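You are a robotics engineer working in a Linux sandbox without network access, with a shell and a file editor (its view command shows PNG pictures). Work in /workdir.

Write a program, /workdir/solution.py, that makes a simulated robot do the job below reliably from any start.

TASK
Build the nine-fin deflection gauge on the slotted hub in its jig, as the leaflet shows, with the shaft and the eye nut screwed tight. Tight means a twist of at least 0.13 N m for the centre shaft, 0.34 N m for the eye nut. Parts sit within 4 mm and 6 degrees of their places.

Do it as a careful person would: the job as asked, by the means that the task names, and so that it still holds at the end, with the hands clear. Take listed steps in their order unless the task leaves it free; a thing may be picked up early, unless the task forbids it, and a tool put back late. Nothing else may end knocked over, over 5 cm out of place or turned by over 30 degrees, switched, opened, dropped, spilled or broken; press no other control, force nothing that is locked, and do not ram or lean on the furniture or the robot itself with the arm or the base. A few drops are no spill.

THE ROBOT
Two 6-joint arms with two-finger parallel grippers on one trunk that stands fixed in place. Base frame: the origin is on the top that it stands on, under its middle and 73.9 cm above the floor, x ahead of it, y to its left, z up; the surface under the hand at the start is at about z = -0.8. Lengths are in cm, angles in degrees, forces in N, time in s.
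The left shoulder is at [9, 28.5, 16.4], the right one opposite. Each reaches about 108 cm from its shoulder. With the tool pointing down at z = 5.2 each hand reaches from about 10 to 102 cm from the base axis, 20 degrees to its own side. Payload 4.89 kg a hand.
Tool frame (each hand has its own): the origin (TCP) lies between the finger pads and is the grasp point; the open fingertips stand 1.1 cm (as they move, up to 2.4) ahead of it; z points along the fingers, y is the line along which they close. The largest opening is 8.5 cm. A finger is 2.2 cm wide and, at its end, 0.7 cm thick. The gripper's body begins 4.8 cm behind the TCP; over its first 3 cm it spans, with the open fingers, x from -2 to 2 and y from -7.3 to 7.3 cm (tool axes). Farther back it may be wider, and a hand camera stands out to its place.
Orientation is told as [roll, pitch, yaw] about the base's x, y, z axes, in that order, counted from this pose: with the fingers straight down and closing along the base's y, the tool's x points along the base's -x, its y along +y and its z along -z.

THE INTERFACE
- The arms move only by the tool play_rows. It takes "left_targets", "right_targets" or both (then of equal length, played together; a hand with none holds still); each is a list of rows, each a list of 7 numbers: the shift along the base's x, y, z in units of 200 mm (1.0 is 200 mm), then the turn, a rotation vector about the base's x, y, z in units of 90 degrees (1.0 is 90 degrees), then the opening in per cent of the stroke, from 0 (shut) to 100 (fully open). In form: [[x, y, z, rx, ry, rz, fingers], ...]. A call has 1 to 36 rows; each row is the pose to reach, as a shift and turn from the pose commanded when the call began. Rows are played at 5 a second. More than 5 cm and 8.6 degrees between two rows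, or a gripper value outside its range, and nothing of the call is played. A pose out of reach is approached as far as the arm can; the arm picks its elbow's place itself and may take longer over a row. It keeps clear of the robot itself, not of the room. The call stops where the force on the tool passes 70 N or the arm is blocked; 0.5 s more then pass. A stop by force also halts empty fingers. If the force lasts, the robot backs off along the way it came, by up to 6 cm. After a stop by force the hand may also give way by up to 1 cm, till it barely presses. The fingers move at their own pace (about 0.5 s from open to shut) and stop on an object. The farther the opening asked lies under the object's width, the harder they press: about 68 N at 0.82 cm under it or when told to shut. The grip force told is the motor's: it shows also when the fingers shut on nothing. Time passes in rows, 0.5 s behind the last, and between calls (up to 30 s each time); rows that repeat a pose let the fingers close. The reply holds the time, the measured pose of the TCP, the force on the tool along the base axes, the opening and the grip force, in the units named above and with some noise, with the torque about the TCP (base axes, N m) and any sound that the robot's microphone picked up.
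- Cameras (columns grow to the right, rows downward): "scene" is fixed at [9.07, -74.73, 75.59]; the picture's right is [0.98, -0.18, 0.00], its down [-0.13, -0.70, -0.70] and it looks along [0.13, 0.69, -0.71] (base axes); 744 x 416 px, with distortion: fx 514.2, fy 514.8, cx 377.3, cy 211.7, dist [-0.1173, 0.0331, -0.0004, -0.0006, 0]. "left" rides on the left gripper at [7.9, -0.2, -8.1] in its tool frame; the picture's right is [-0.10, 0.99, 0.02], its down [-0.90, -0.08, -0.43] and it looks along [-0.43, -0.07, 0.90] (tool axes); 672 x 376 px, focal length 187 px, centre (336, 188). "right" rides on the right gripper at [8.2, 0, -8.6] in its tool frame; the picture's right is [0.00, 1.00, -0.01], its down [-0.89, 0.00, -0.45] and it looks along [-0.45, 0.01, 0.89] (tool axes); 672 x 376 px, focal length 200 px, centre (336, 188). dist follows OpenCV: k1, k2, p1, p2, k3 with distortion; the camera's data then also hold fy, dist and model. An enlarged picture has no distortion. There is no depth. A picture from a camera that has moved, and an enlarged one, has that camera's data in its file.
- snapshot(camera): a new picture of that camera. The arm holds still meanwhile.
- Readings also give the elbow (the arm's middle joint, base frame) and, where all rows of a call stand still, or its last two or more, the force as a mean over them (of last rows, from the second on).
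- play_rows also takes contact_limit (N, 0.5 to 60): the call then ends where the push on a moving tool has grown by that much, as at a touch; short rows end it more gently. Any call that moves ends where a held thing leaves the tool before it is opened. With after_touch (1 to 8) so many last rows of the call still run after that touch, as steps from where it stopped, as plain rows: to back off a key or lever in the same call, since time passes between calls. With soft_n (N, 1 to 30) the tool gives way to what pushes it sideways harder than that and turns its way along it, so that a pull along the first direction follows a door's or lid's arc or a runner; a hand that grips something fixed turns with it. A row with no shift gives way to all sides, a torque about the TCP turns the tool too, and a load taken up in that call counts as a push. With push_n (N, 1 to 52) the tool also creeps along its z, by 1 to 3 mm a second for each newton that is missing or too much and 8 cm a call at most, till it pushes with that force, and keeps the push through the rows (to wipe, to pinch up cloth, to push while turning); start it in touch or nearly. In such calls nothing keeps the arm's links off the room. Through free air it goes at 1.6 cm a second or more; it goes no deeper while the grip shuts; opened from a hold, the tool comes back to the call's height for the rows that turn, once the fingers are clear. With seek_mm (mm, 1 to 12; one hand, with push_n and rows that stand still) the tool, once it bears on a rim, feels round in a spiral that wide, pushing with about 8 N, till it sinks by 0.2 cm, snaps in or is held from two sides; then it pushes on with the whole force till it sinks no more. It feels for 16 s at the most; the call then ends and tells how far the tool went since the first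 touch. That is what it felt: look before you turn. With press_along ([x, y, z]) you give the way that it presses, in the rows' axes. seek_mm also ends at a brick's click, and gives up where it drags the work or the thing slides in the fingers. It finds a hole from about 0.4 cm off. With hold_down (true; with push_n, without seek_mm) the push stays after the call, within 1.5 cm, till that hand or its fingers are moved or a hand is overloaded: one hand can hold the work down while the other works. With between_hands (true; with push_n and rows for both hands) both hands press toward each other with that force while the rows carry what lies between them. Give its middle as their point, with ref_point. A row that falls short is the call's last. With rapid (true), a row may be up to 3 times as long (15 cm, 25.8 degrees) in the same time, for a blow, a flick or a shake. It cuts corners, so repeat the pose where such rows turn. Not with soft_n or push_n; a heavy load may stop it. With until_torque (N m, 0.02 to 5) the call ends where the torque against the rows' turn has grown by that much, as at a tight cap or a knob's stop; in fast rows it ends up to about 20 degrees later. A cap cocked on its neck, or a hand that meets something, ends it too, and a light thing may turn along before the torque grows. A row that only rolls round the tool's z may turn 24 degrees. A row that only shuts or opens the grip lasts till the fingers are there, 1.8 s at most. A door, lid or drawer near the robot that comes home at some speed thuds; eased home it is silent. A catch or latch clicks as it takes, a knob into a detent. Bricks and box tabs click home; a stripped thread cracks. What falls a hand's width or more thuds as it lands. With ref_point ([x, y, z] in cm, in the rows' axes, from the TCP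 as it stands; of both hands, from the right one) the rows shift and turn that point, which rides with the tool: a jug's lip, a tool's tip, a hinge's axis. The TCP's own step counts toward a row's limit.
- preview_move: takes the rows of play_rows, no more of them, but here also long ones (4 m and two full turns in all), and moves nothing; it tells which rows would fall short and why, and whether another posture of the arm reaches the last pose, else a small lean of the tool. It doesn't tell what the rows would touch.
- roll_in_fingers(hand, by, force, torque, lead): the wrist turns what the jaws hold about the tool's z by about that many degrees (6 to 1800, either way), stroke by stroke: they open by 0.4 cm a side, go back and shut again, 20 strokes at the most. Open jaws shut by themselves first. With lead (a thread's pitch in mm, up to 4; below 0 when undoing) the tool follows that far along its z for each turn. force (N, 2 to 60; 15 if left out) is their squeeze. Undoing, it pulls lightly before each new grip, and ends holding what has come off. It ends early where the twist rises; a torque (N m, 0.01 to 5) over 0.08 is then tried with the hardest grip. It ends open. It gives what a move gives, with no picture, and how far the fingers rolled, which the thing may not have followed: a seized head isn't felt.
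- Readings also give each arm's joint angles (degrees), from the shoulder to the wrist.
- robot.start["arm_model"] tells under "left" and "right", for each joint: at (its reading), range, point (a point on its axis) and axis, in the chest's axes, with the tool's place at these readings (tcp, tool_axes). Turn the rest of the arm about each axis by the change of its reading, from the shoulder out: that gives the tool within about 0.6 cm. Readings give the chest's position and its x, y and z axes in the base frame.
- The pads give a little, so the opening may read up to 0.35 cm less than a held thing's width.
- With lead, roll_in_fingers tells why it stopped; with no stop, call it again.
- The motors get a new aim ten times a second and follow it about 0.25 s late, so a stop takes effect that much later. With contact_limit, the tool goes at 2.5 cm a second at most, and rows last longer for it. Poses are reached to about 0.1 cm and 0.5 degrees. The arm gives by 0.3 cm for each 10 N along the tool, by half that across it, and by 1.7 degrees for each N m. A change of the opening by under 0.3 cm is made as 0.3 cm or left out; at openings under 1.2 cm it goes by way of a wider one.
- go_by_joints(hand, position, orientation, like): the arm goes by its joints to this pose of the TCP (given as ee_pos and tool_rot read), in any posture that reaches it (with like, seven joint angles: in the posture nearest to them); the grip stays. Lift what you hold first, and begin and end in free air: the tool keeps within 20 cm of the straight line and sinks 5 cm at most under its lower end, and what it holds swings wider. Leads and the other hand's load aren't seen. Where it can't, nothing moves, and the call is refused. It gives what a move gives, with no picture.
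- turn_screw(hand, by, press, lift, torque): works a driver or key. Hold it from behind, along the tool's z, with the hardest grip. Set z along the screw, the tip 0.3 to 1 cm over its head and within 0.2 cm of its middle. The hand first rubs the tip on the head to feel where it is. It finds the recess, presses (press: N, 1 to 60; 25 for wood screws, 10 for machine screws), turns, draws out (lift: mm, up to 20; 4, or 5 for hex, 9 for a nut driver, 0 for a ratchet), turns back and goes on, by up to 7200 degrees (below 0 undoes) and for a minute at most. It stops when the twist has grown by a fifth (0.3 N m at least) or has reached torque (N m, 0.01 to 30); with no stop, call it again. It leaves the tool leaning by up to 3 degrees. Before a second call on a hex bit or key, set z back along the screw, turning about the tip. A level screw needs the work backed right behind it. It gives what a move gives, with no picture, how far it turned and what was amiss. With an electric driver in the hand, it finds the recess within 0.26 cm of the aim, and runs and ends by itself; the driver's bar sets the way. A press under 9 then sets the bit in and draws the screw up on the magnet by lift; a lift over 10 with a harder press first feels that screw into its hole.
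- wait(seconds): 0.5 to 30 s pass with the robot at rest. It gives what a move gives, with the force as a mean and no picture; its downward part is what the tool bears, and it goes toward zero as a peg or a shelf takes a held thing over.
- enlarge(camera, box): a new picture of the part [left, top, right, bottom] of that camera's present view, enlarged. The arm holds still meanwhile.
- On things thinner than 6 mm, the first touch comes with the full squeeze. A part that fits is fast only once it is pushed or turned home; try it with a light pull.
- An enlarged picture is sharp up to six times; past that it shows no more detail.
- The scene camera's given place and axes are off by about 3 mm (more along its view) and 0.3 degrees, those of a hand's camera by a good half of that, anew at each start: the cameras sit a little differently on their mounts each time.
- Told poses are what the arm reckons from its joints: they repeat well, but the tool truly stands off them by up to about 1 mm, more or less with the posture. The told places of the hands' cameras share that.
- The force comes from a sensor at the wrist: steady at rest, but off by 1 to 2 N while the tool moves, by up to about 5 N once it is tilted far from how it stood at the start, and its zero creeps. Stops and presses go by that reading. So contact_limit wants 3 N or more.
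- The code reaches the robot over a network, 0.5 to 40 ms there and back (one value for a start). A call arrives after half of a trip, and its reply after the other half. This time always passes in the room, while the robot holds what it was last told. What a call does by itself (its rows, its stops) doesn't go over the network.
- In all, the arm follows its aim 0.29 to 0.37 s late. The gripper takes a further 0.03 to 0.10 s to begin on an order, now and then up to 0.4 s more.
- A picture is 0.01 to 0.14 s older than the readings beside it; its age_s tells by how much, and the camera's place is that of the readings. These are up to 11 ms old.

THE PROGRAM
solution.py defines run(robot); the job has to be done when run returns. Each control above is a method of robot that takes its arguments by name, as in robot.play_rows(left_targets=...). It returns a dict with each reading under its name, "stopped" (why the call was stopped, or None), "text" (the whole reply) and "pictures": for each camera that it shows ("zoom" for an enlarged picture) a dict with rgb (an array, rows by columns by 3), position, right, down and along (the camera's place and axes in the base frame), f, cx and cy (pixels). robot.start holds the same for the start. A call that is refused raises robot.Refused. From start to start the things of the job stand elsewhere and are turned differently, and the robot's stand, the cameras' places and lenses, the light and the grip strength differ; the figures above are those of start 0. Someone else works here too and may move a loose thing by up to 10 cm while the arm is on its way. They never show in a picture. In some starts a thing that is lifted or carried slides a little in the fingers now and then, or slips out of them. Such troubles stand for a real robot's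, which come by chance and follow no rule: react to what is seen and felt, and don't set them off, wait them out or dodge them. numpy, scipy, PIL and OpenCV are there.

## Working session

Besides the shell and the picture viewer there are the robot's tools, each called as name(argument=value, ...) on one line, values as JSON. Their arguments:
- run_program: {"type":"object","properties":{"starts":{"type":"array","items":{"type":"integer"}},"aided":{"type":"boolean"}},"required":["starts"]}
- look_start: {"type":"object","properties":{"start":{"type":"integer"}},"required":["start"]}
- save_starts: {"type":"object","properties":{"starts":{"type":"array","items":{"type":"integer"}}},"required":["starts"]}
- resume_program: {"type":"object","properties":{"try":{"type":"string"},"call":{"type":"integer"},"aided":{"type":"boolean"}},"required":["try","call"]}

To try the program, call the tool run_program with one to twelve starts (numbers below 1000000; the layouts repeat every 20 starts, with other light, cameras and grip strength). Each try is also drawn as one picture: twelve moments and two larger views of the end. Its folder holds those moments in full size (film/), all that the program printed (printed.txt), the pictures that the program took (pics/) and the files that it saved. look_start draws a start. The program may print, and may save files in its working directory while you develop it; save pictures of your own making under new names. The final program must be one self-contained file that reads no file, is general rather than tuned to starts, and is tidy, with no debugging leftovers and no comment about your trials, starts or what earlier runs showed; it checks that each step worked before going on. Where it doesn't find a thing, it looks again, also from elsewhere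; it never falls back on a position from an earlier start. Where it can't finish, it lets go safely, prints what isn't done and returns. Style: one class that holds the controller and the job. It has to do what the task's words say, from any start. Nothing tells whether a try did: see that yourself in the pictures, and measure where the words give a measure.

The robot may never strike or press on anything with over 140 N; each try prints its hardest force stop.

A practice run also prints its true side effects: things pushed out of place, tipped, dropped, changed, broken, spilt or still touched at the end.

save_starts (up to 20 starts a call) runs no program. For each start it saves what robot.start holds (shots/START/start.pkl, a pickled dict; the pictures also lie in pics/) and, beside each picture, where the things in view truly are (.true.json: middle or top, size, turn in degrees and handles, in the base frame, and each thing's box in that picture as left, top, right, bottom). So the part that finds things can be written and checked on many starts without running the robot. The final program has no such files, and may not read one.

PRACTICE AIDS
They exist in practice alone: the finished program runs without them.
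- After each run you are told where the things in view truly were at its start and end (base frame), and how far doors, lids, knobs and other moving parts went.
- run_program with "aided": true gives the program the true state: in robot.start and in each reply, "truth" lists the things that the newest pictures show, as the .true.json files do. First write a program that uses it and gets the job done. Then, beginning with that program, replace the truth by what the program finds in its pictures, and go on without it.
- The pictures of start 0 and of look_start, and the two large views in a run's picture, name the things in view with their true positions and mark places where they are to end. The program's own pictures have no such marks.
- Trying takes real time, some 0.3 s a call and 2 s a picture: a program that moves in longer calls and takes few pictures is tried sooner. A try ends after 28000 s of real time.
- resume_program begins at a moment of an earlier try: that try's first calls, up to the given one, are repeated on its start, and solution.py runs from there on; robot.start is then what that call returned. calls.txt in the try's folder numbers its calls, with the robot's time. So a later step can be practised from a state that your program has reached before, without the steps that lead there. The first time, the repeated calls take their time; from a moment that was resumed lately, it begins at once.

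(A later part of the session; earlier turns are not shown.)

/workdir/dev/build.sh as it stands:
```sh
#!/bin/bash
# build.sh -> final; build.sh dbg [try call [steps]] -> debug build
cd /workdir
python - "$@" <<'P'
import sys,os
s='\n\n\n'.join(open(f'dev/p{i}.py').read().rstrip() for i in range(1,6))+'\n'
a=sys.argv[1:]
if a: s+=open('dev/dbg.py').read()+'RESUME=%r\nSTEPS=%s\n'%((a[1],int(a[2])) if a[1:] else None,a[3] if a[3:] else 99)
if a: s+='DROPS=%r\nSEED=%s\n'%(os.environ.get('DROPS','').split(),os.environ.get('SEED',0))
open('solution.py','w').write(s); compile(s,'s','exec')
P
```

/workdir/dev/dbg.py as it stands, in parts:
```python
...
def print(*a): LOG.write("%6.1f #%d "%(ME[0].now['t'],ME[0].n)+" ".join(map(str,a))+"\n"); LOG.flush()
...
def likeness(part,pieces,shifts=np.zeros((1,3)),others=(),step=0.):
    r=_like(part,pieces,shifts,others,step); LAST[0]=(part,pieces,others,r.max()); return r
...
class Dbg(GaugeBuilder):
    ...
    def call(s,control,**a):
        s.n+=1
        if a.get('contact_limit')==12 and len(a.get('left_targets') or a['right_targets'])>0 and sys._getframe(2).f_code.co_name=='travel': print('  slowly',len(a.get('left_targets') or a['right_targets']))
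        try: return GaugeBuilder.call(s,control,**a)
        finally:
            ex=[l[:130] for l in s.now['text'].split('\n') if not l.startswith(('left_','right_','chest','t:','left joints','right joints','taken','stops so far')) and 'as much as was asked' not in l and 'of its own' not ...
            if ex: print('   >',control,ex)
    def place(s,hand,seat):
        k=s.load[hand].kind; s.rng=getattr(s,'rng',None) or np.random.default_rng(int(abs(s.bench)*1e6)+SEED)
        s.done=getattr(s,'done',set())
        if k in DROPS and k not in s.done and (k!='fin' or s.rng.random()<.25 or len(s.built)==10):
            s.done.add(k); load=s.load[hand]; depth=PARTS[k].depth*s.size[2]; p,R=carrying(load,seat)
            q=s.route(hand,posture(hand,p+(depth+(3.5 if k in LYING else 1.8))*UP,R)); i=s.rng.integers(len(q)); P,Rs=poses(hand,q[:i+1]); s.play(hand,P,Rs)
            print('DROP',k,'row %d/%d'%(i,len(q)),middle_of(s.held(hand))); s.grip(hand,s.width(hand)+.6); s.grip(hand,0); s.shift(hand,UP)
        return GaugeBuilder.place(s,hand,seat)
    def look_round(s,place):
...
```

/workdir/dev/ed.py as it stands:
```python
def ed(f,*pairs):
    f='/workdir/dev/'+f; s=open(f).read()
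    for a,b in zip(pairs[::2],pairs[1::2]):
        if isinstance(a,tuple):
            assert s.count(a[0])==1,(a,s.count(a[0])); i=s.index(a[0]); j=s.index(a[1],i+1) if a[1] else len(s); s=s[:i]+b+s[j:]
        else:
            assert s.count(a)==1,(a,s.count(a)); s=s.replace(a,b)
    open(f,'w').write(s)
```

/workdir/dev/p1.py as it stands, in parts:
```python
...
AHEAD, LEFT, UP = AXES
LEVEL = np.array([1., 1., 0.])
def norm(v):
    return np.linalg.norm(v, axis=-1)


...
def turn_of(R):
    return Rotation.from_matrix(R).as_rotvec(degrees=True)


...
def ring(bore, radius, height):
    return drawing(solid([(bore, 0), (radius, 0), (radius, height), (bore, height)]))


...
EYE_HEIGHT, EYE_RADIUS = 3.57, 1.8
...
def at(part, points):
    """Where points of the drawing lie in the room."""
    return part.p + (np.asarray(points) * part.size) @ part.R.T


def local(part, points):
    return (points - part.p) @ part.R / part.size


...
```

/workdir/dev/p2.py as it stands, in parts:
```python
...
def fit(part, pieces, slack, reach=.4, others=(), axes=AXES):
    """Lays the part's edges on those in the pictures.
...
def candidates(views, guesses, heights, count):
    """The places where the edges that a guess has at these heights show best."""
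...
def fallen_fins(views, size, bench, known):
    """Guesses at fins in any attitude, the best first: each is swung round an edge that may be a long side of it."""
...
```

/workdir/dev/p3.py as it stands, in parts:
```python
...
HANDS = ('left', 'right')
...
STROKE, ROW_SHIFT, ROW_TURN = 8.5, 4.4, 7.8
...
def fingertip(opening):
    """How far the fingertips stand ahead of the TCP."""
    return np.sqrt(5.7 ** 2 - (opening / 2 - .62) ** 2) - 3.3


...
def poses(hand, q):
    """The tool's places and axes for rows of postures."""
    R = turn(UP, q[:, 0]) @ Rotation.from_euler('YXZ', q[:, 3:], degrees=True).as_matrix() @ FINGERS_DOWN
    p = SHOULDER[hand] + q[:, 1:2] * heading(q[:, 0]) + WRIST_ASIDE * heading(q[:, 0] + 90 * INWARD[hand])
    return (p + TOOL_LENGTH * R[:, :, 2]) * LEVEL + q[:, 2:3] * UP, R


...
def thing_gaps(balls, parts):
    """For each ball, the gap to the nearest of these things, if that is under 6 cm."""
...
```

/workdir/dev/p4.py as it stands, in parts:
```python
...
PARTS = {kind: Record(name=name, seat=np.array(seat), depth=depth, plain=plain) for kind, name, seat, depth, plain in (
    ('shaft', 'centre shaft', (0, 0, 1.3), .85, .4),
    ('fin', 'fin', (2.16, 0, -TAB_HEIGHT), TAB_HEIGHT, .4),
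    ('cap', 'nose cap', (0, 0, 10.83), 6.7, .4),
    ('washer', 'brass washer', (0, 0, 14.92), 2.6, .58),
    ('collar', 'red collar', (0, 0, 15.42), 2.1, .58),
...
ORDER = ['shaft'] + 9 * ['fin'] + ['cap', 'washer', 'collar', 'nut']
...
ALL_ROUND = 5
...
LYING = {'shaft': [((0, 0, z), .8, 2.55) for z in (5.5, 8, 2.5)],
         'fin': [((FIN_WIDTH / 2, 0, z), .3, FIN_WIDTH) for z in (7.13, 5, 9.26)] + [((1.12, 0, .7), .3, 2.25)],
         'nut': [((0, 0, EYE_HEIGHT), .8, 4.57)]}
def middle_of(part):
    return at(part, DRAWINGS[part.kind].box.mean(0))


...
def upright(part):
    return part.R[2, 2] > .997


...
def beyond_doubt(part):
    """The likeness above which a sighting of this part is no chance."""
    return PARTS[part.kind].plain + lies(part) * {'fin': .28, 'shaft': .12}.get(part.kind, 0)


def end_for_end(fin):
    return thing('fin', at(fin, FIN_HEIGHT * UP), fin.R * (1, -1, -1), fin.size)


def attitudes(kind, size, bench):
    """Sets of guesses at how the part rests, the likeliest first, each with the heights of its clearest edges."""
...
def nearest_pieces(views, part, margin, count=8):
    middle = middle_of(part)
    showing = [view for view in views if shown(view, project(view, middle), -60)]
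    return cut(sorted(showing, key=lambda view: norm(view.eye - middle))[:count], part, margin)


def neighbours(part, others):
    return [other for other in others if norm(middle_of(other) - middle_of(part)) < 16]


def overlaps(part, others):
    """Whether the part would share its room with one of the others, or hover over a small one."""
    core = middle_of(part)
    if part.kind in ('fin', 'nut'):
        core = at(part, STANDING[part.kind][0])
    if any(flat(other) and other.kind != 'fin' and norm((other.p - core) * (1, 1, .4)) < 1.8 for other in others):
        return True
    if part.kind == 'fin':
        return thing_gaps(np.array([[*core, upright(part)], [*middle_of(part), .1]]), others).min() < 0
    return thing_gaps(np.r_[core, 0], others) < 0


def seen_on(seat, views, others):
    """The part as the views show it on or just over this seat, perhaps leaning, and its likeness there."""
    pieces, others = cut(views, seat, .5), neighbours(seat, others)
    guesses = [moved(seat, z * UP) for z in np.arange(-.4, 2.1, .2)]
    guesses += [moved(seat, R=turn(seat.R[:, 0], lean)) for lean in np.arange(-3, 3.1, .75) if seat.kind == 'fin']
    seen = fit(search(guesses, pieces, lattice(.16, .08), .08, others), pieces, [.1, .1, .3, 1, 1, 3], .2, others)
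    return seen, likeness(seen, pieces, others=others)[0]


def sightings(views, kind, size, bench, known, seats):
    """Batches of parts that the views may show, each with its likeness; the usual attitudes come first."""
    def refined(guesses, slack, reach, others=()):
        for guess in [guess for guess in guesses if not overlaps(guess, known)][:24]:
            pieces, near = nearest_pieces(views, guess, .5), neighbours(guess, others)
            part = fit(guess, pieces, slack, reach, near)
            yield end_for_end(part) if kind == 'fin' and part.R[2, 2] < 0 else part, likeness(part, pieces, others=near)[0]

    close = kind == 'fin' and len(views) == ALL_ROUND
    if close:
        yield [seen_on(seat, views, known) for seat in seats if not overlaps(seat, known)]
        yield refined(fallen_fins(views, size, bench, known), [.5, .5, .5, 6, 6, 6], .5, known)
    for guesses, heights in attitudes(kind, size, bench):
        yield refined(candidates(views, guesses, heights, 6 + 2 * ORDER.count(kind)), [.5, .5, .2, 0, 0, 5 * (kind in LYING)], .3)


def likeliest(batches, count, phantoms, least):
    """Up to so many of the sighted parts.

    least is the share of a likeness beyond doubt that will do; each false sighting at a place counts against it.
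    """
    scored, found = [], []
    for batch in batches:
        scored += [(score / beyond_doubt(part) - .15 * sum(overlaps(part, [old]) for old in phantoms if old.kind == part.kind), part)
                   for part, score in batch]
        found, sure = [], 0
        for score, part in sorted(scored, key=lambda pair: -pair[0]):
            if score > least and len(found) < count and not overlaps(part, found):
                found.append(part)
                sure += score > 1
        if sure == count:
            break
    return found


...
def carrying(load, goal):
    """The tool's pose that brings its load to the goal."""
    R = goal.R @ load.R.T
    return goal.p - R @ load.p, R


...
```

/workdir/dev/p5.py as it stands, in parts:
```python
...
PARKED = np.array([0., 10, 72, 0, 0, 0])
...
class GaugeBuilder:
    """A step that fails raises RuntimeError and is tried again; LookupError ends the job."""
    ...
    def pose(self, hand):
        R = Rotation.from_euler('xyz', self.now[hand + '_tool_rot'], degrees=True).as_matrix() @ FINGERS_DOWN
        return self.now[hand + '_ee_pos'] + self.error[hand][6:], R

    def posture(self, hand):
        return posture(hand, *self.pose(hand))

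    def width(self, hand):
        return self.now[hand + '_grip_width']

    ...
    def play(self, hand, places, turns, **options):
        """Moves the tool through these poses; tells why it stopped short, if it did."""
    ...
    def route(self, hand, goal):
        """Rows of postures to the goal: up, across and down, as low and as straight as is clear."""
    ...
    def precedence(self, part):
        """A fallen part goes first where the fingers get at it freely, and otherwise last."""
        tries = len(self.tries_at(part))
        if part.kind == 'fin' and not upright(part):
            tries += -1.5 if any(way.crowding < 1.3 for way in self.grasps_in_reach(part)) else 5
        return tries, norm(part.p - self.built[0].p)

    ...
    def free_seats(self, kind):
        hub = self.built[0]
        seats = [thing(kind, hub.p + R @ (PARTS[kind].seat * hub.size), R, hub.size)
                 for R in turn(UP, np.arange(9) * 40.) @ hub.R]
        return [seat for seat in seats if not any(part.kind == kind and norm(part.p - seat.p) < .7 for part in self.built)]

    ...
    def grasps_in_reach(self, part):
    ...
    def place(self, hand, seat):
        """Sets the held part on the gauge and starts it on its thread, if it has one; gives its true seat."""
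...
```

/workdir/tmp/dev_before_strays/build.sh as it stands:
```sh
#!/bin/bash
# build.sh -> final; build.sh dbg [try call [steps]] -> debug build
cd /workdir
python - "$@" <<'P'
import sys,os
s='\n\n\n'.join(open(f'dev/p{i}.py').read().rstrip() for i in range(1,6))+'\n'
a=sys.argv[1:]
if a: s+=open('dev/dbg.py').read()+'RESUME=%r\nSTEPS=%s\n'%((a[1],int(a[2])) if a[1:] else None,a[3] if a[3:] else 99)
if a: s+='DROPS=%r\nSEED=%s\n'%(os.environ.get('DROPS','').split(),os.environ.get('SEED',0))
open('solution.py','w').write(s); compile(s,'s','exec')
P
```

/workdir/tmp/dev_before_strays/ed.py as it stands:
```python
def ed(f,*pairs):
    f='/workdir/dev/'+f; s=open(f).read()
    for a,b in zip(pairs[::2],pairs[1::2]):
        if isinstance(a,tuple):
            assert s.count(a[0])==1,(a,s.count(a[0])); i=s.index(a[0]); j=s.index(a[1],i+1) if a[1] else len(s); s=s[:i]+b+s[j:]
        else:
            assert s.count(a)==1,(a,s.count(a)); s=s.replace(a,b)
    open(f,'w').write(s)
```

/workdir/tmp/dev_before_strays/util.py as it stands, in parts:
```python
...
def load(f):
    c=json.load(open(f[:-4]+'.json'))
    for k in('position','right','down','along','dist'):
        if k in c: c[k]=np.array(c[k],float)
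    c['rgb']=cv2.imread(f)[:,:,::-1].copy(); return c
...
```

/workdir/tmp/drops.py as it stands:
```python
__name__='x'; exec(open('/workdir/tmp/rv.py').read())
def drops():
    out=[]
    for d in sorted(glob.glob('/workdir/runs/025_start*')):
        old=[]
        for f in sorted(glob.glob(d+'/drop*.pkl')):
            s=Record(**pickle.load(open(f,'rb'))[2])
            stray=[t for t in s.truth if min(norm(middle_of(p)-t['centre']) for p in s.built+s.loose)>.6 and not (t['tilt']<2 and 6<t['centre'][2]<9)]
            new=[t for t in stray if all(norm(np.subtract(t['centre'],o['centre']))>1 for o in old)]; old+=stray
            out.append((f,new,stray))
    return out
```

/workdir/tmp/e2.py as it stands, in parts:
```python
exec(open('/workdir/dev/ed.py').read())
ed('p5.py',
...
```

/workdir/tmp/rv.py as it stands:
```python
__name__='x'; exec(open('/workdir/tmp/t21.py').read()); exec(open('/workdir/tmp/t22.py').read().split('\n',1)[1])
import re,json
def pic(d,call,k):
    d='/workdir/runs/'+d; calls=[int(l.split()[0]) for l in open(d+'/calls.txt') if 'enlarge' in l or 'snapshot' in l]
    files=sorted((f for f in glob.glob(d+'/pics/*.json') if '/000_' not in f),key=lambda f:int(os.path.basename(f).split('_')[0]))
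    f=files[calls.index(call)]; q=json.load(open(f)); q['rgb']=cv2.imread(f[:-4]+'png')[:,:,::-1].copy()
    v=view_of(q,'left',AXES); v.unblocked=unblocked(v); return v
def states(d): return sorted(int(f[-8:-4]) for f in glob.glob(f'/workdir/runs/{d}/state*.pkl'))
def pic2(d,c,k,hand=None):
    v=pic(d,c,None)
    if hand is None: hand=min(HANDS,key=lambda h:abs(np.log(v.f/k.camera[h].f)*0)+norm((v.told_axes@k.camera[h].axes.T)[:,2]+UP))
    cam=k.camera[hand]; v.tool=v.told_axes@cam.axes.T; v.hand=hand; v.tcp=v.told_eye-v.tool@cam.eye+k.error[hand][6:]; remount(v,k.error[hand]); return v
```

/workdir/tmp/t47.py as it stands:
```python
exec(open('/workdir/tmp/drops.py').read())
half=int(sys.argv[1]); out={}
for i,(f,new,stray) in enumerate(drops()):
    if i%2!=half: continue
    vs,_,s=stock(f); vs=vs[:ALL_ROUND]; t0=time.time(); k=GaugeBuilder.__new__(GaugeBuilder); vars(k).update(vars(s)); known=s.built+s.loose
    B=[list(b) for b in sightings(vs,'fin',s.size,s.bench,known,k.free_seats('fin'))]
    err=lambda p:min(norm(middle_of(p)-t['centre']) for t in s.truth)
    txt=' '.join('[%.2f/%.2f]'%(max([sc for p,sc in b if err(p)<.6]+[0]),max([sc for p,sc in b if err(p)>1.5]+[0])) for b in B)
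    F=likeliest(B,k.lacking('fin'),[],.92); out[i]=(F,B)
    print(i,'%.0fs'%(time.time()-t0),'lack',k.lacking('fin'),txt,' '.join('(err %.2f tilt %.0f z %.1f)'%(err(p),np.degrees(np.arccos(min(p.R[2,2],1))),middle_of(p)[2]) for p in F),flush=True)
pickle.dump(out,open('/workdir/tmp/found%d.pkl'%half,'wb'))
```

```bash
cd /workdir && cat > tmp/e3.py <<'E'
exec(open('/workdir/dev/ed.py').read())
ed('p4.py',("def overlaps(part, others):","def seen_on"),
'''def overlaps(part, others):
    """Whether the part would share its room with one of the others, or be a ring that hovers over a ring."""
    core = at(part, EYE_HEIGHT * UP) if part.kind == 'nut' else middle_of(part)
    return any(norm((other.p - part.p) * (1, 1, .4)) < 2 if {part.kind, other.kind} <= {'washer', 'collar'} else
               thing_gaps(np.r_[core, 0], [other]) < (part.kind == 'fin' and (upright(part) or other.kind == 'fin'))
               for other in others)


''',
("def sightings(views","        found, sure = [], 0"),
'''def sightings(views, kind, size, bench, known, seats):
    """Batches of parts that the views may show, each with its likeness as a share of one beyond doubt."""
    def refined(guesses, slack, reach, others=(), plain=None):
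        for guess in [guess for guess in guesses if not overlaps(guess, known)][:24]:
            pieces, near = nearest_pieces(views, guess, .5), neighbours(guess, others)
            part = fit(guess, pieces, slack, reach, near)
            if not overlaps(part, known):
                share = likeness(part, pieces, others=near)[0] / (plain or beyond_doubt(part))
                yield end_for_end(part) if kind == 'fin' and part.R[2, 2] < 0 else part, share

    if kind == 'fin' and len(views) == ALL_ROUND:
        in_slots = [seen_on(seat, views, known) for seat in seats if not overlaps(seat, known)]
        yield [*((fin, score / .5) for fin, score in in_slots),
               *refined(fallen_fins(views, size, bench, known), [.5, .5, .5, 6, 6, 6], .5, known, .68)]
    for guesses, heights in attitudes(kind, size, bench):
        yield refined(candidates(views, guesses, heights, 6 + 2 * ORDER.count(kind)), [.5, .5, .2, 0, 0, 5 * (kind in LYING)], .3)


def likeliest(batches, count, phantoms, least):
    """Up to so many of the sighted parts whose share is above the least; false sightings count against a place."""
    scored, found = [], []
    for batch in batches:
        scored += [(share - .15 * sum(overlaps(part, [old]) for old in phantoms if old.kind == part.kind), part)
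                   for part, share in batch]
''')
E
python tmp/e3.py; export OMP_NUM_THREADS=1; (timeout 570 python tmp/t47.py 0 > tmp/o0.txt 2>&1 &  timeout 570 python tmp/t47.py 1 > tmp/o1.txt 2>&1; wait); cat tmp/o0.txt tmp/o1.txt | sort -n | sed 's/err //g; s/tilt //g' | cut -c1-190
```

```text
0 26s lack 1 [1.21/0.61] [0.00/0.46] [1.00/0.71] (0.10 90 z 0.5)
1 26s lack 2 [1.28/0.83] [0.00/0.61] [1.20/0.70] (0.09 88 z 0.6) (0.07 90 z 0.5)
2 29s lack 3 [1.19/0.61] [0.00/0.48] [1.04/0.72] (0.10 77 z 2.3) (0.07 90 z 0.4) (0.09 88 z 0.6)
3 28s lack 4 [1.20/0.49] [0.00/0.47] [1.00/0.76] (0.04 89 z 0.5) (0.04 77 z 2.3) (0.22 90 z 1.0)
4 30s lack 1 [1.15/0.84] [0.00/0.73] [0.00/0.82] (0.10 90 z 1.7)
5 29s lack 2 [1.21/0.83] [0.00/0.89] [0.00/0.81] (0.08 89 z 0.7) (0.08 90 z 1.7)
6 29s lack 3 [1.30/0.81] [0.00/0.75] [1.30/0.78] (0.06 90 z -0.5) (0.10 89 z -0.5) (0.25 89 z 0.5)
7 31s lack 4 [1.30/0.74] [0.00/0.91] [1.28/0.79] (0.19 86 z 0.1) (0.11 89 z -0.6) (0.16 89 z -0.4)
8 30s lack 5 [1.28/0.91] [0.00/0.53] [1.22/0.79] (0.35 90 z 1.1) (0.13 90 z -0.5) (0.10 88 z -0.0) (0.13 90 z -0.5) (1.25 90 z -0.4)
9 27s lack 1 [1.19/0.78] [0.00/0.53] [1.19/0.70] (0.08 90 z 0.2)
10 30s lack 2 [1.31/0.62] [0.00/0.53] [1.27/0.78] (0.07 86 z 0.7) (0.09 90 z 0.1)
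11 30s lack 3 [1.26/0.96] [0.00/0.75] [1.14/0.73] (0.14 87 z 0.8) (0.11 90 z 0.7) (0.25 90 z 0.3)
12 28s lack 4 [1.22/0.78] [1.58/0.55] [1.22/0.69] (0.06 0 z 8.2) (0.05 90 z 0.1) (0.18 89 z 0.9) (0.15 86 z 0.6)
13 24s lack 2 [1.30/0.76] [0.00/0.81] [1.16/0.74] (0.20 86 z 1.0)
14 31s lack 1 [1.33/0.80] [0.00/0.82] [1.33/0.80] (0.18 89 z -0.2)
15 31s lack 2 [1.32/0.93] [0.00/0.53] [1.29/0.80] (0.12 89 z 0.9) (0.12 90 z -0.3)
16 30s lack 3 [1.29/0.81] [0.00/0.65] [1.26/0.81] (0.11 89 z 0.9) (0.11 90 z 0.2)
17 29s lack 4 [1.32/0.82] [0.00/0.73] [1.12/0.80] (0.15 90 z 0.9) (0.10 86 z 0.6)
18 30s lack 5 [1.24/0.47] [0.00/0.62] [1.22/0.80] (0.12 89 z 0.9) (0.06 0 z 12.6) (0.08 85 z 0.6)
19 28s lack 1 [1.17/0.67] [0.00/0.50] [0.00/0.80] (0.06 78 z 0.8)
20 27s lack 2 [1.11/0.62] [0.00/0.52] [0.72/0.68] (0.03 84 z 1.4)
21 28s lack 3 [1.11/0.66] [0.00/0.73] [0.72/0.65] (0.05 84 z 1.4) (0.03 0 z 10.6)
22 29s lack 1 [1.29/0.80] [0.00/0.36] [1.29/0.74] (0.21 89 z -0.2)
23 29s lack 2 [1.32/0.75] [0.00/0.70] [1.27/0.72] (0.23 89 z 2.2) (0.30 89 z -0.1)
24 29s lack 3 [1.33/0.79] [0.00/0.56] [1.32/0.82] (0.07 89 z -0.6) (0.11 89 z 2.0) (0.12 89 z -0.5)
25 27s lack 4 [1.34/0.84] [0.00/0.54] [1.31/0.78] (0.06 79 z 0.6) (0.07 89 z -0.6)
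26 29s lack 5 [1.30/0.70] [0.00/0.70] [1.24/0.80] (0.07 80 z 0.5) (0.12 89 z 2.0) (0.06 90 z -0.0) (0.09 88 z -0.4)
27 28s lack 6 [1.31/0.86] [0.00/0.60] [1.20/0.72] (0.09 80 z 0.6) (0.08 89 z 2.0) (0.08 90 z -0.2) (0.14 0 z 10.6) (0.12 88 z -0.3)
28 25s lack 1 [1.30/0.77] [0.00/0.76] [1.29/0.79] (0.13 88 z 0.4)
29 27s lack 2 [1.29/0.69] [1.25/0.75] [1.26/0.84] (0.23 87 z 0.4) (0.10 5 z 6.8)
30 25s lack 1 [1.29/0.92] [0.00/0.38] [1.28/0.90] (0.05 90 z -0.2)
31 25s lack 2 [1.32/0.82] [0.00/0.58] [1.31/0.71] (0.17 90 z -0.1) (0.11 90 z -0.1)
32 24s lack 3 [1.25/0.65] [0.00/0.77] [1.24/0.96] (0.13 90 z -0.2) (0.05 89 z 0.3) (36.12 90 z -0.1)
33 25s lack 4 [1.17/0.89] [0.00/0.57] [1.18/0.73] (0.18 90 z -0.1) (0.10 89 z 0.3) (0.13 89 z 1.9)
34 25s lack 5 [1.17/0.69] [1.76/0.23] [1.14/0.74] (0.09 0 z 7.1) (0.10 90 z 0.3)
35 24s lack 1 [1.22/0.79] [0.00/0.54] [0.00/0.73] (0.10 0 z 11.7)
36 26s lack 1 [1.24/0.67] [0.00/0.61] [1.06/0.77] (0.07 88 z -0.0)
37 25s lack 2 [1.29/0.68] [0.00/0.65] [1.29/0.78] (0.11 90 z -0.5) (0.18 89 z 0.2)
38 27s lack 3 [1.21/0.94] [0.00/0.67] [1.09/0.74] (0.18 88 z -0.0) (0.09 12 z 6.8) (5.80 1 z 10.2)
```

```bash
cd /workdir && cat > tmp/t48.py <<'E'
exec(open('/workdir/tmp/drops.py').read())
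F={**pickle.load(open('tmp/found0.pkl','rb')),**pickle.load(open('tmp/found1.pkl','rb'))}
def cases():
  for i,(f,new,stray) in enumerate(drops()):
    s=pickle.load(open(f,'rb'))[2]; k=K.__new__(K); vars(k).update(s); z=np.load(os.path.dirname(f)+'/room.npz'); k.room=Record(floor=z['floor'],distance=z['distance'].astype(np.float32))
    k.P={h:tuple(a[0] for a in poses(h,PARKED[None])) for h in HANDS}
    for p in F[i][0]:
        if any(norm(middle_of(p)-t['centre'])<.6 for t in new) and not upright(p): yield i,k,p; break
def best(k,p):
    W=list(k.grasps_in_reach(p))
    if not W: return 'NONE'.ljust(58)
    w=min(W,key=lambda w:w.cost); l=local(w.part,w.p+fingertip(w.width)*w.R[:,2])
    return '%5s n%3d least %.1f | cost %.1f crowd %.1f w %.1f z %4.1f tilt %2.0f'%(w.hand,len(W),min(w.crowding for w in W),w.cost,w.crowding,w.width,l[2],np.degrees(np.arccos(-w.R[2,2])))
if 1 and sys.argv[0].endswith('t48.py'):
  for i,k,p in cases():
    t0=time.time(); k.loose.append(p); a=best(k,p); t=time.time()-t0
    k.loose=[q for q in k.loose if q.kind!='fin']+[p]; k.built+=k.free_seats('fin')[1:]; b=best(k,p)
    print('%2d r %4.1f'%(i,norm((middle_of(p)-k.built[0].p)*LEVEL)),a,'||',b,'%.1fs'%t)
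E
export OMP_NUM_THREADS=1; python tmp/t48.py
```

```text
 0 r 19.7 right n 68 least 0.0 | cost 0.2 crowd 0.1 w 4.6 z  7.1 tilt 12 || right n 66 least 0.0 | cost 0.2 crowd 0.1 w 4.6 z  7.1 tilt 12 0.1s
 1 r 14.0 NONE                                                       || right n 14 least 2.7 | cost 4.5 crowd 3.5 w 2.0 z  0.7 tilt 12 0.1s
 2 r 11.3 right n 13 least 1.2 | cost 3.6 crowd 1.2 w 2.0 z  1.3 tilt 52 || right n  9 least 1.2 | cost 3.6 crowd 1.2 w 2.0 z  1.3 tilt 52 0.1s
 3 r  6.7  left n  4 least 0.5 | cost 3.0 crowd 1.1 w 2.0 z  1.4 tilt 21 ||  left n  4 least 0.5 | cost 3.0 crowd 1.1 w 2.0 z  1.4 tilt 21 0.1s
 4 r 14.6  left n 14 least 0.0 | cost 1.4 crowd 0.0 w 0.5 z  5.7 tilt 20 ||  left n 31 least 0.0 | cost 0.2 crowd 0.0 w 0.5 z  7.1 tilt  1 0.1s
 5 r 27.4 right n  9 least 0.6 | cost 1.5 crowd 0.6 w 0.5 z  7.8 tilt 62 || right n 13 least 0.6 | cost 1.5 crowd 0.6 w 0.5 z  7.8 tilt 62 0.2s
 6 r 14.3  left n 16 least 0.0 | cost 0.4 crowd 0.0 w 5.0 z  5.0 tilt  4 ||  left n 39 least 0.0 | cost 0.2 crowd 0.1 w 5.0 z  7.1 tilt  4 0.1s
 7 r  9.3 right n  4 least 1.4 | cost 4.0 crowd 1.4 w 2.2 z  1.3 tilt 40 || right n  6 least 0.1 | cost 3.8 crowd 0.1 w 2.2 z  1.2 tilt 54 0.1s
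 8 r 12.9  left n 41 least 0.0 | cost 0.4 crowd 0.1 w 5.0 z  7.1 tilt  3 ||  left n 41 least 0.0 | cost 0.4 crowd 0.1 w 5.0 z  7.1 tilt  3 0.1s
 9 r 30.1  left n 58 least 0.0 | cost 1.4 crowd 0.2 w 2.2 z  0.7 tilt  1 ||  left n 64 least 0.0 | cost 1.4 crowd 0.2 w 2.2 z  0.7 tilt  1 0.1s
10 r 12.9 right n 50 least 0.0 | cost 0.8 crowd 0.0 w 5.1 z  7.8 tilt 16 || right n 54 least 0.0 | cost 0.8 crowd 0.0 w 5.1 z  7.8 tilt 16 0.1s
11 r 21.7  left n  6 least 0.1 | cost 1.4 crowd 0.1 w 2.2 z  0.7 tilt 13 ||  left n  6 least 0.1 | cost 1.4 crowd 0.1 w 2.2 z  0.7 tilt 13 0.1s
13 r 17.4  left n 78 least 0.0 | cost 0.5 crowd 0.2 w 4.6 z  7.1 tilt  9 ||  left n 73 least 0.0 | cost 0.5 crowd 0.2 w 4.6 z  7.1 tilt  9 0.1s
14 r 11.5 right n 14 least 0.0 | cost 1.5 crowd 0.4 w 2.2 z  0.7 tilt  1 ||  left n 35 least 0.0 | cost 1.1 crowd 0.1 w 2.2 z  0.7 tilt  1 0.1s
15 r 15.8 right n  5 least 1.2 | cost 2.6 crowd 1.2 w 2.2 z  0.7 tilt  3 || right n 12 least 1.4 | cost 2.6 crowd 1.6 w 2.2 z  0.7 tilt  3 0.1s
16 r 11.3  left n 26 least 0.6 | cost 1.1 crowd 0.8 w 5.0 z  7.1 tilt  2 ||  left n 32 least 0.3 | cost 1.4 crowd 0.6 w 5.0 z  7.7 tilt 20 0.1s
17 r 13.5  left n 34 least 0.0 | cost 1.2 crowd 0.0 w 2.2 z  0.7 tilt  8 ||  left n 57 least 0.2 | cost 1.5 crowd 0.5 w 2.2 z  0.7 tilt  8 0.1s
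19 r 13.8 right n 32 least 0.0 | cost 1.1 crowd 0.0 w 2.0 z  0.7 tilt 20 || right n 43 least 0.1 | cost 0.4 crowd 0.1 w 4.7 z  7.1 tilt 20 0.1s
20 r 13.6 right n 58 least 0.0 | cost 0.9 crowd 0.0 w 4.7 z  7.8 tilt 16 || right n 50 least 0.0 | cost 0.9 crowd 0.0 w 4.7 z  7.8 tilt 16 0.1s
22 r 12.7 right n 51 least 0.0 | cost 0.1 crowd 0.0 w 5.1 z  7.1 tilt  5 || right n 45 least 0.0 | cost 0.2 crowd 0.1 w 5.1 z  7.1 tilt  5 0.1s
23 r 11.7 right n 32 least 0.0 | cost 0.7 crowd 0.4 w 5.1 z  7.1 tilt  2 || right n 40 least 0.0 | cost 0.9 crowd 0.0 w 5.1 z  7.8 tilt 19 0.1s
24 r 20.7  left n 80 least 0.0 | cost 0.3 crowd 0.0 w 5.1 z  7.1 tilt  2 ||  left n 73 least 0.0 | cost 0.3 crowd 0.0 w 5.1 z  7.1 tilt  2 0.1s
25 r 21.0  left n 71 least 0.0 | cost 0.1 crowd 0.0 w 5.1 z  7.1 tilt 17 ||  left n 87 least 0.0 | cost 0.1 crowd 0.0 w 5.1 z  7.1 tilt 17 0.1s
26 r 23.6  left n 80 least 0.0 | cost 0.3 crowd 0.0 w 5.1 z  7.1 tilt  0 ||  left n 78 least 0.0 | cost 0.3 crowd 0.0 w 5.1 z  7.1 tilt  0 0.1s
28 r 13.8 right n 21 least 0.1 | cost 1.7 crowd 0.2 w 4.6 z 10.0 tilt 19 ||  left n 15 least 0.0 | cost 0.6 crowd 0.2 w 4.6 z  5.0 tilt  3 0.1s
29 r 19.9  left n 28 least 0.5 | cost 1.3 crowd 1.2 w 0.5 z 10.2 tilt  5 ||  left n 28 least 0.0 | cost 0.1 crowd 0.0 w 0.5 z 10.2 tilt  5 0.0s
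30 r 15.4  left n 67 least 0.0 | cost 0.3 crowd 0.0 w 4.6 z  7.1 tilt  5 ||  left n 65 least 0.0 | cost 0.3 crowd 0.0 w 4.6 z  7.1 tilt  5 0.1s
31 r 16.8 right n 85 least 0.0 | cost 0.2 crowd 0.0 w 4.6 z  7.1 tilt  1 || right n 73 least 0.0 | cost 0.2 crowd 0.0 w 4.6 z  7.1 tilt  1 0.1s
32 r 13.6  left n 60 least 0.0 | cost 0.2 crowd 0.0 w 4.6 z  7.1 tilt  6 ||  left n 56 least 0.0 | cost 0.3 crowd 0.0 w 4.6 z  7.1 tilt  6 0.1s
33 r 22.0 right n 44 least 0.0 | cost 0.2 crowd 0.0 w 0.5 z  7.1 tilt  1 || right n 55 least 0.0 | cost 0.2 crowd 0.0 w 0.5 z  7.1 tilt  1 0.1s
36 r 14.6 right n 46 least 0.0 | cost 0.5 crowd 0.0 w 5.0 z  5.0 tilt 14 || right n 36 least 0.0 | cost 0.5 crowd 0.0 w 5.0 z  5.0 tilt 14 0.1s
37 r 23.7  left n 54 least 0.0 | cost 0.4 crowd 0.0 w 5.0 z  5.0 tilt  1 ||  left n 92 least 0.0 | cost 0.1 crowd 0.0 w 5.0 z  7.1 tilt  1 0.1s
38 r 24.6 right n 21 least 0.0 | cost 0.1 crowd 0.0 w 0.5 z 10.4 tilt 12 || right n 21 least 0.0 | cost 0.1 crowd 0.0 w 0.5 z 10.4 tilt 12 0.0s
```

```bash
cd /workdir && cat > tmp/e4.py <<'E'
exec(open('/workdir/dev/ed.py').read())
ed('dbg.py',("        s.done=getattr(s,'done',set())","        return GaugeBuilder.place"),
'''        s.done=getattr(s,'done',[])
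        if s.done.count(k)<DROPS.count(k) and (k!='fin' or s.rng.random()<.12*DROPS.count(k)+.1 or len(s.built)==10):
            s.done.append(k); load=s.load[hand]; depth=PARTS[k].depth*s.size[2]; p,R=carrying(load,seat)
            q=s.route(hand,posture(hand,p+(depth+(3.5 if k in LYING else 1.8))*UP,R)); i=s.rng.integers(len(q)); j=max(i-6,0)
            if j: s.play(hand,*poses(hand,q[:j]))
            P,Rs=poses(hand,q[j:i+3]); p0,R0=s.pose(hand); w=s.width(hand)+.7
            rows=np.c_[(P-p0)/20,turn_of(Rs@R0.T)/90,np.where(np.arange(len(P))>=i-j,100*w/STROKE,0)]
            s.load[hand]=None; s.opening[hand]=w; s.call('play_rows',**{hand+'_targets':rows.tolist()}); s.missed_at=s.pose(hand)[0]
            raise RuntimeError('DROP %s row %d/%d at %s'%(k,i,len(q),s.missed_at))
''')
E
python tmp/e4.py
export OMP_NUM_THREADS=1; dev/build.sh; timeout 500 python tmp/mock.py 100 2>&1 | tail -20
```

```text
fin: it isn't on its seat
fin: it isn't on its seat
fin: it isn't on its seat
fin: it isn't on its seat
fin: it isn't on its seat
fin: it isn't on its seat
fin: it isn't on its seat
fin: it isn't on its seat
fin: it isn't on its seat
fin: it isn't on its seat
Stopped: the fin failed 10 times. Not fitted: 9 fin, 1 nose cap, 1 brass washer, 1 red collar, 1 eye nut
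100 sim 699 291 154 cpu 11
```

```bash
cd /workdir && cat tmp/mock.py
```

```text
exec(open('/workdir/dev/t.py').read())
cal=pickle.load(open('tmp/cal.pkl','rb'))
class Mock:
    class Refused(Exception): pass
    def __init__(s): s.start=pickle.load(open('shots/3/start.pkl','rb')); s.s=dict(s.start); s.s['stopped']=None; s.want=0; s.t=0; s.pics=0; s.calls=0
    def rot(s,h): return Rotation.from_euler('xyz',s.s[h+'_tool_rot'],degrees=True).as_matrix()@FINGERS_DOWN
    def play_rows(s,**k):
        h='left' if 'left_targets' in k else 'right'; r=np.array(k[h+'_targets']); assert 0<len(r)<=36; z=np.r_[np.zeros((1,7)),r]; T=Rotation.from_rotvec(z[:,3:6]*90,degrees=True)
        d=norm(np.diff(z[:,:3]*20,axis=0)).max(); a=np.degrees((T[1:]*T[:-1].inv()).magnitude()).max()
        assert d<=5 and (a<=8.6 or d<.1 and a<=24),(d,a)
        s.s[h+'_ee_pos']=(s.s[h+'_ee_pos']+r[-1,:3]*20).tolist(); s.s[h+'_tool_rot']=Rotation.from_matrix(T[-1].as_matrix()@s.rot(h)@FINGERS_DOWN).as_euler('xyz',degrees=True).tolist()
        s.s[h+'_grip_width']=r[-1,6]*.085 or s.want; s.t+=len(r)*.2+.5; s.calls+=1
        if 'until_torque' in k: s.s[h+'_torque']=[0,0,s.s[h+'_torque'][2]*20+.004]
        return s.s
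    def wait(s,seconds): s.t+=seconds; s.calls+=1; return s.s
    def roll_in_fingers(s,**k): return dict(s.s,stopped='rose to the torque asked')
    def pic(s,h):
        s.pics+=1; R=s.rot(h); A=R@b.camera[h].axes
        return dict(s.start['pictures'][h],position=s.s[h+'_ee_pos']+R@b.camera[h].eye,right=A[:,0],down=A[:,1],along=A[:,2])
    def snapshot(s,camera): return {'pictures':{camera:s.pic(camera)}}
    def enlarge(s,camera,box): return {'pictures':{'zoom':s.pic(camera)}}
def fit(part,*a,**k): return part
def search(g,*a,**k): return g[2 if len(g)==13 else len(g)//2]
def likeness(*a,**k): return np.array([.9])
def find_fixtures(*a): return []
def stature(v,f,b): return f[0].size[2]
class G(GaugeBuilder):
    def shut_on(s,h,p,w): s.robot.want=w; return GaugeBuilder.shut_on(s,h,p,w)
    def find_hub(s):
        s.survey(); g,size,z0=facts(n); W=V(n,['wide'],err=cal[n])
        for v in W: v.wood=bare_wood(v,z0)
        s.bench=z0; s.size=size; s.overviews=W; hub=Record(**cal[n]['hubleft']); hub.size=size; s.built=[hub]
        s.loose=[true_thing(k,t,size) for k in NAMES for t in g(NAMES[k])]; s.fixtures=[thing('rack',p.p,p.R,p.size) for p in s.loose if p.kind=='fin']; return []
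for n in map(int,sys.argv[1:]):
    t0=time.time(); r=Mock(); b=G(r); b.run(); print(n,'sim %.0f'%r.t,r.calls,r.pics,'cpu %.0f'%(time.time()-t0))
```

```bash
cd /workdir && sed -i 's/len(g)==13/len(g) in (13,22)/' tmp/mock.py && export OMP_NUM_THREADS=1 && timeout 500 python tmp/mock.py 100 2>&1 | tail -3; DROPS="fin fin fin" SEED=1 dev/build.sh dbg
```

```text
eye nut: it doesn't come tight
Stopped: the eye nut failed 10 times. Not fitted: 1 eye nut
100 sim 3013 1748 103 cpu 10
```

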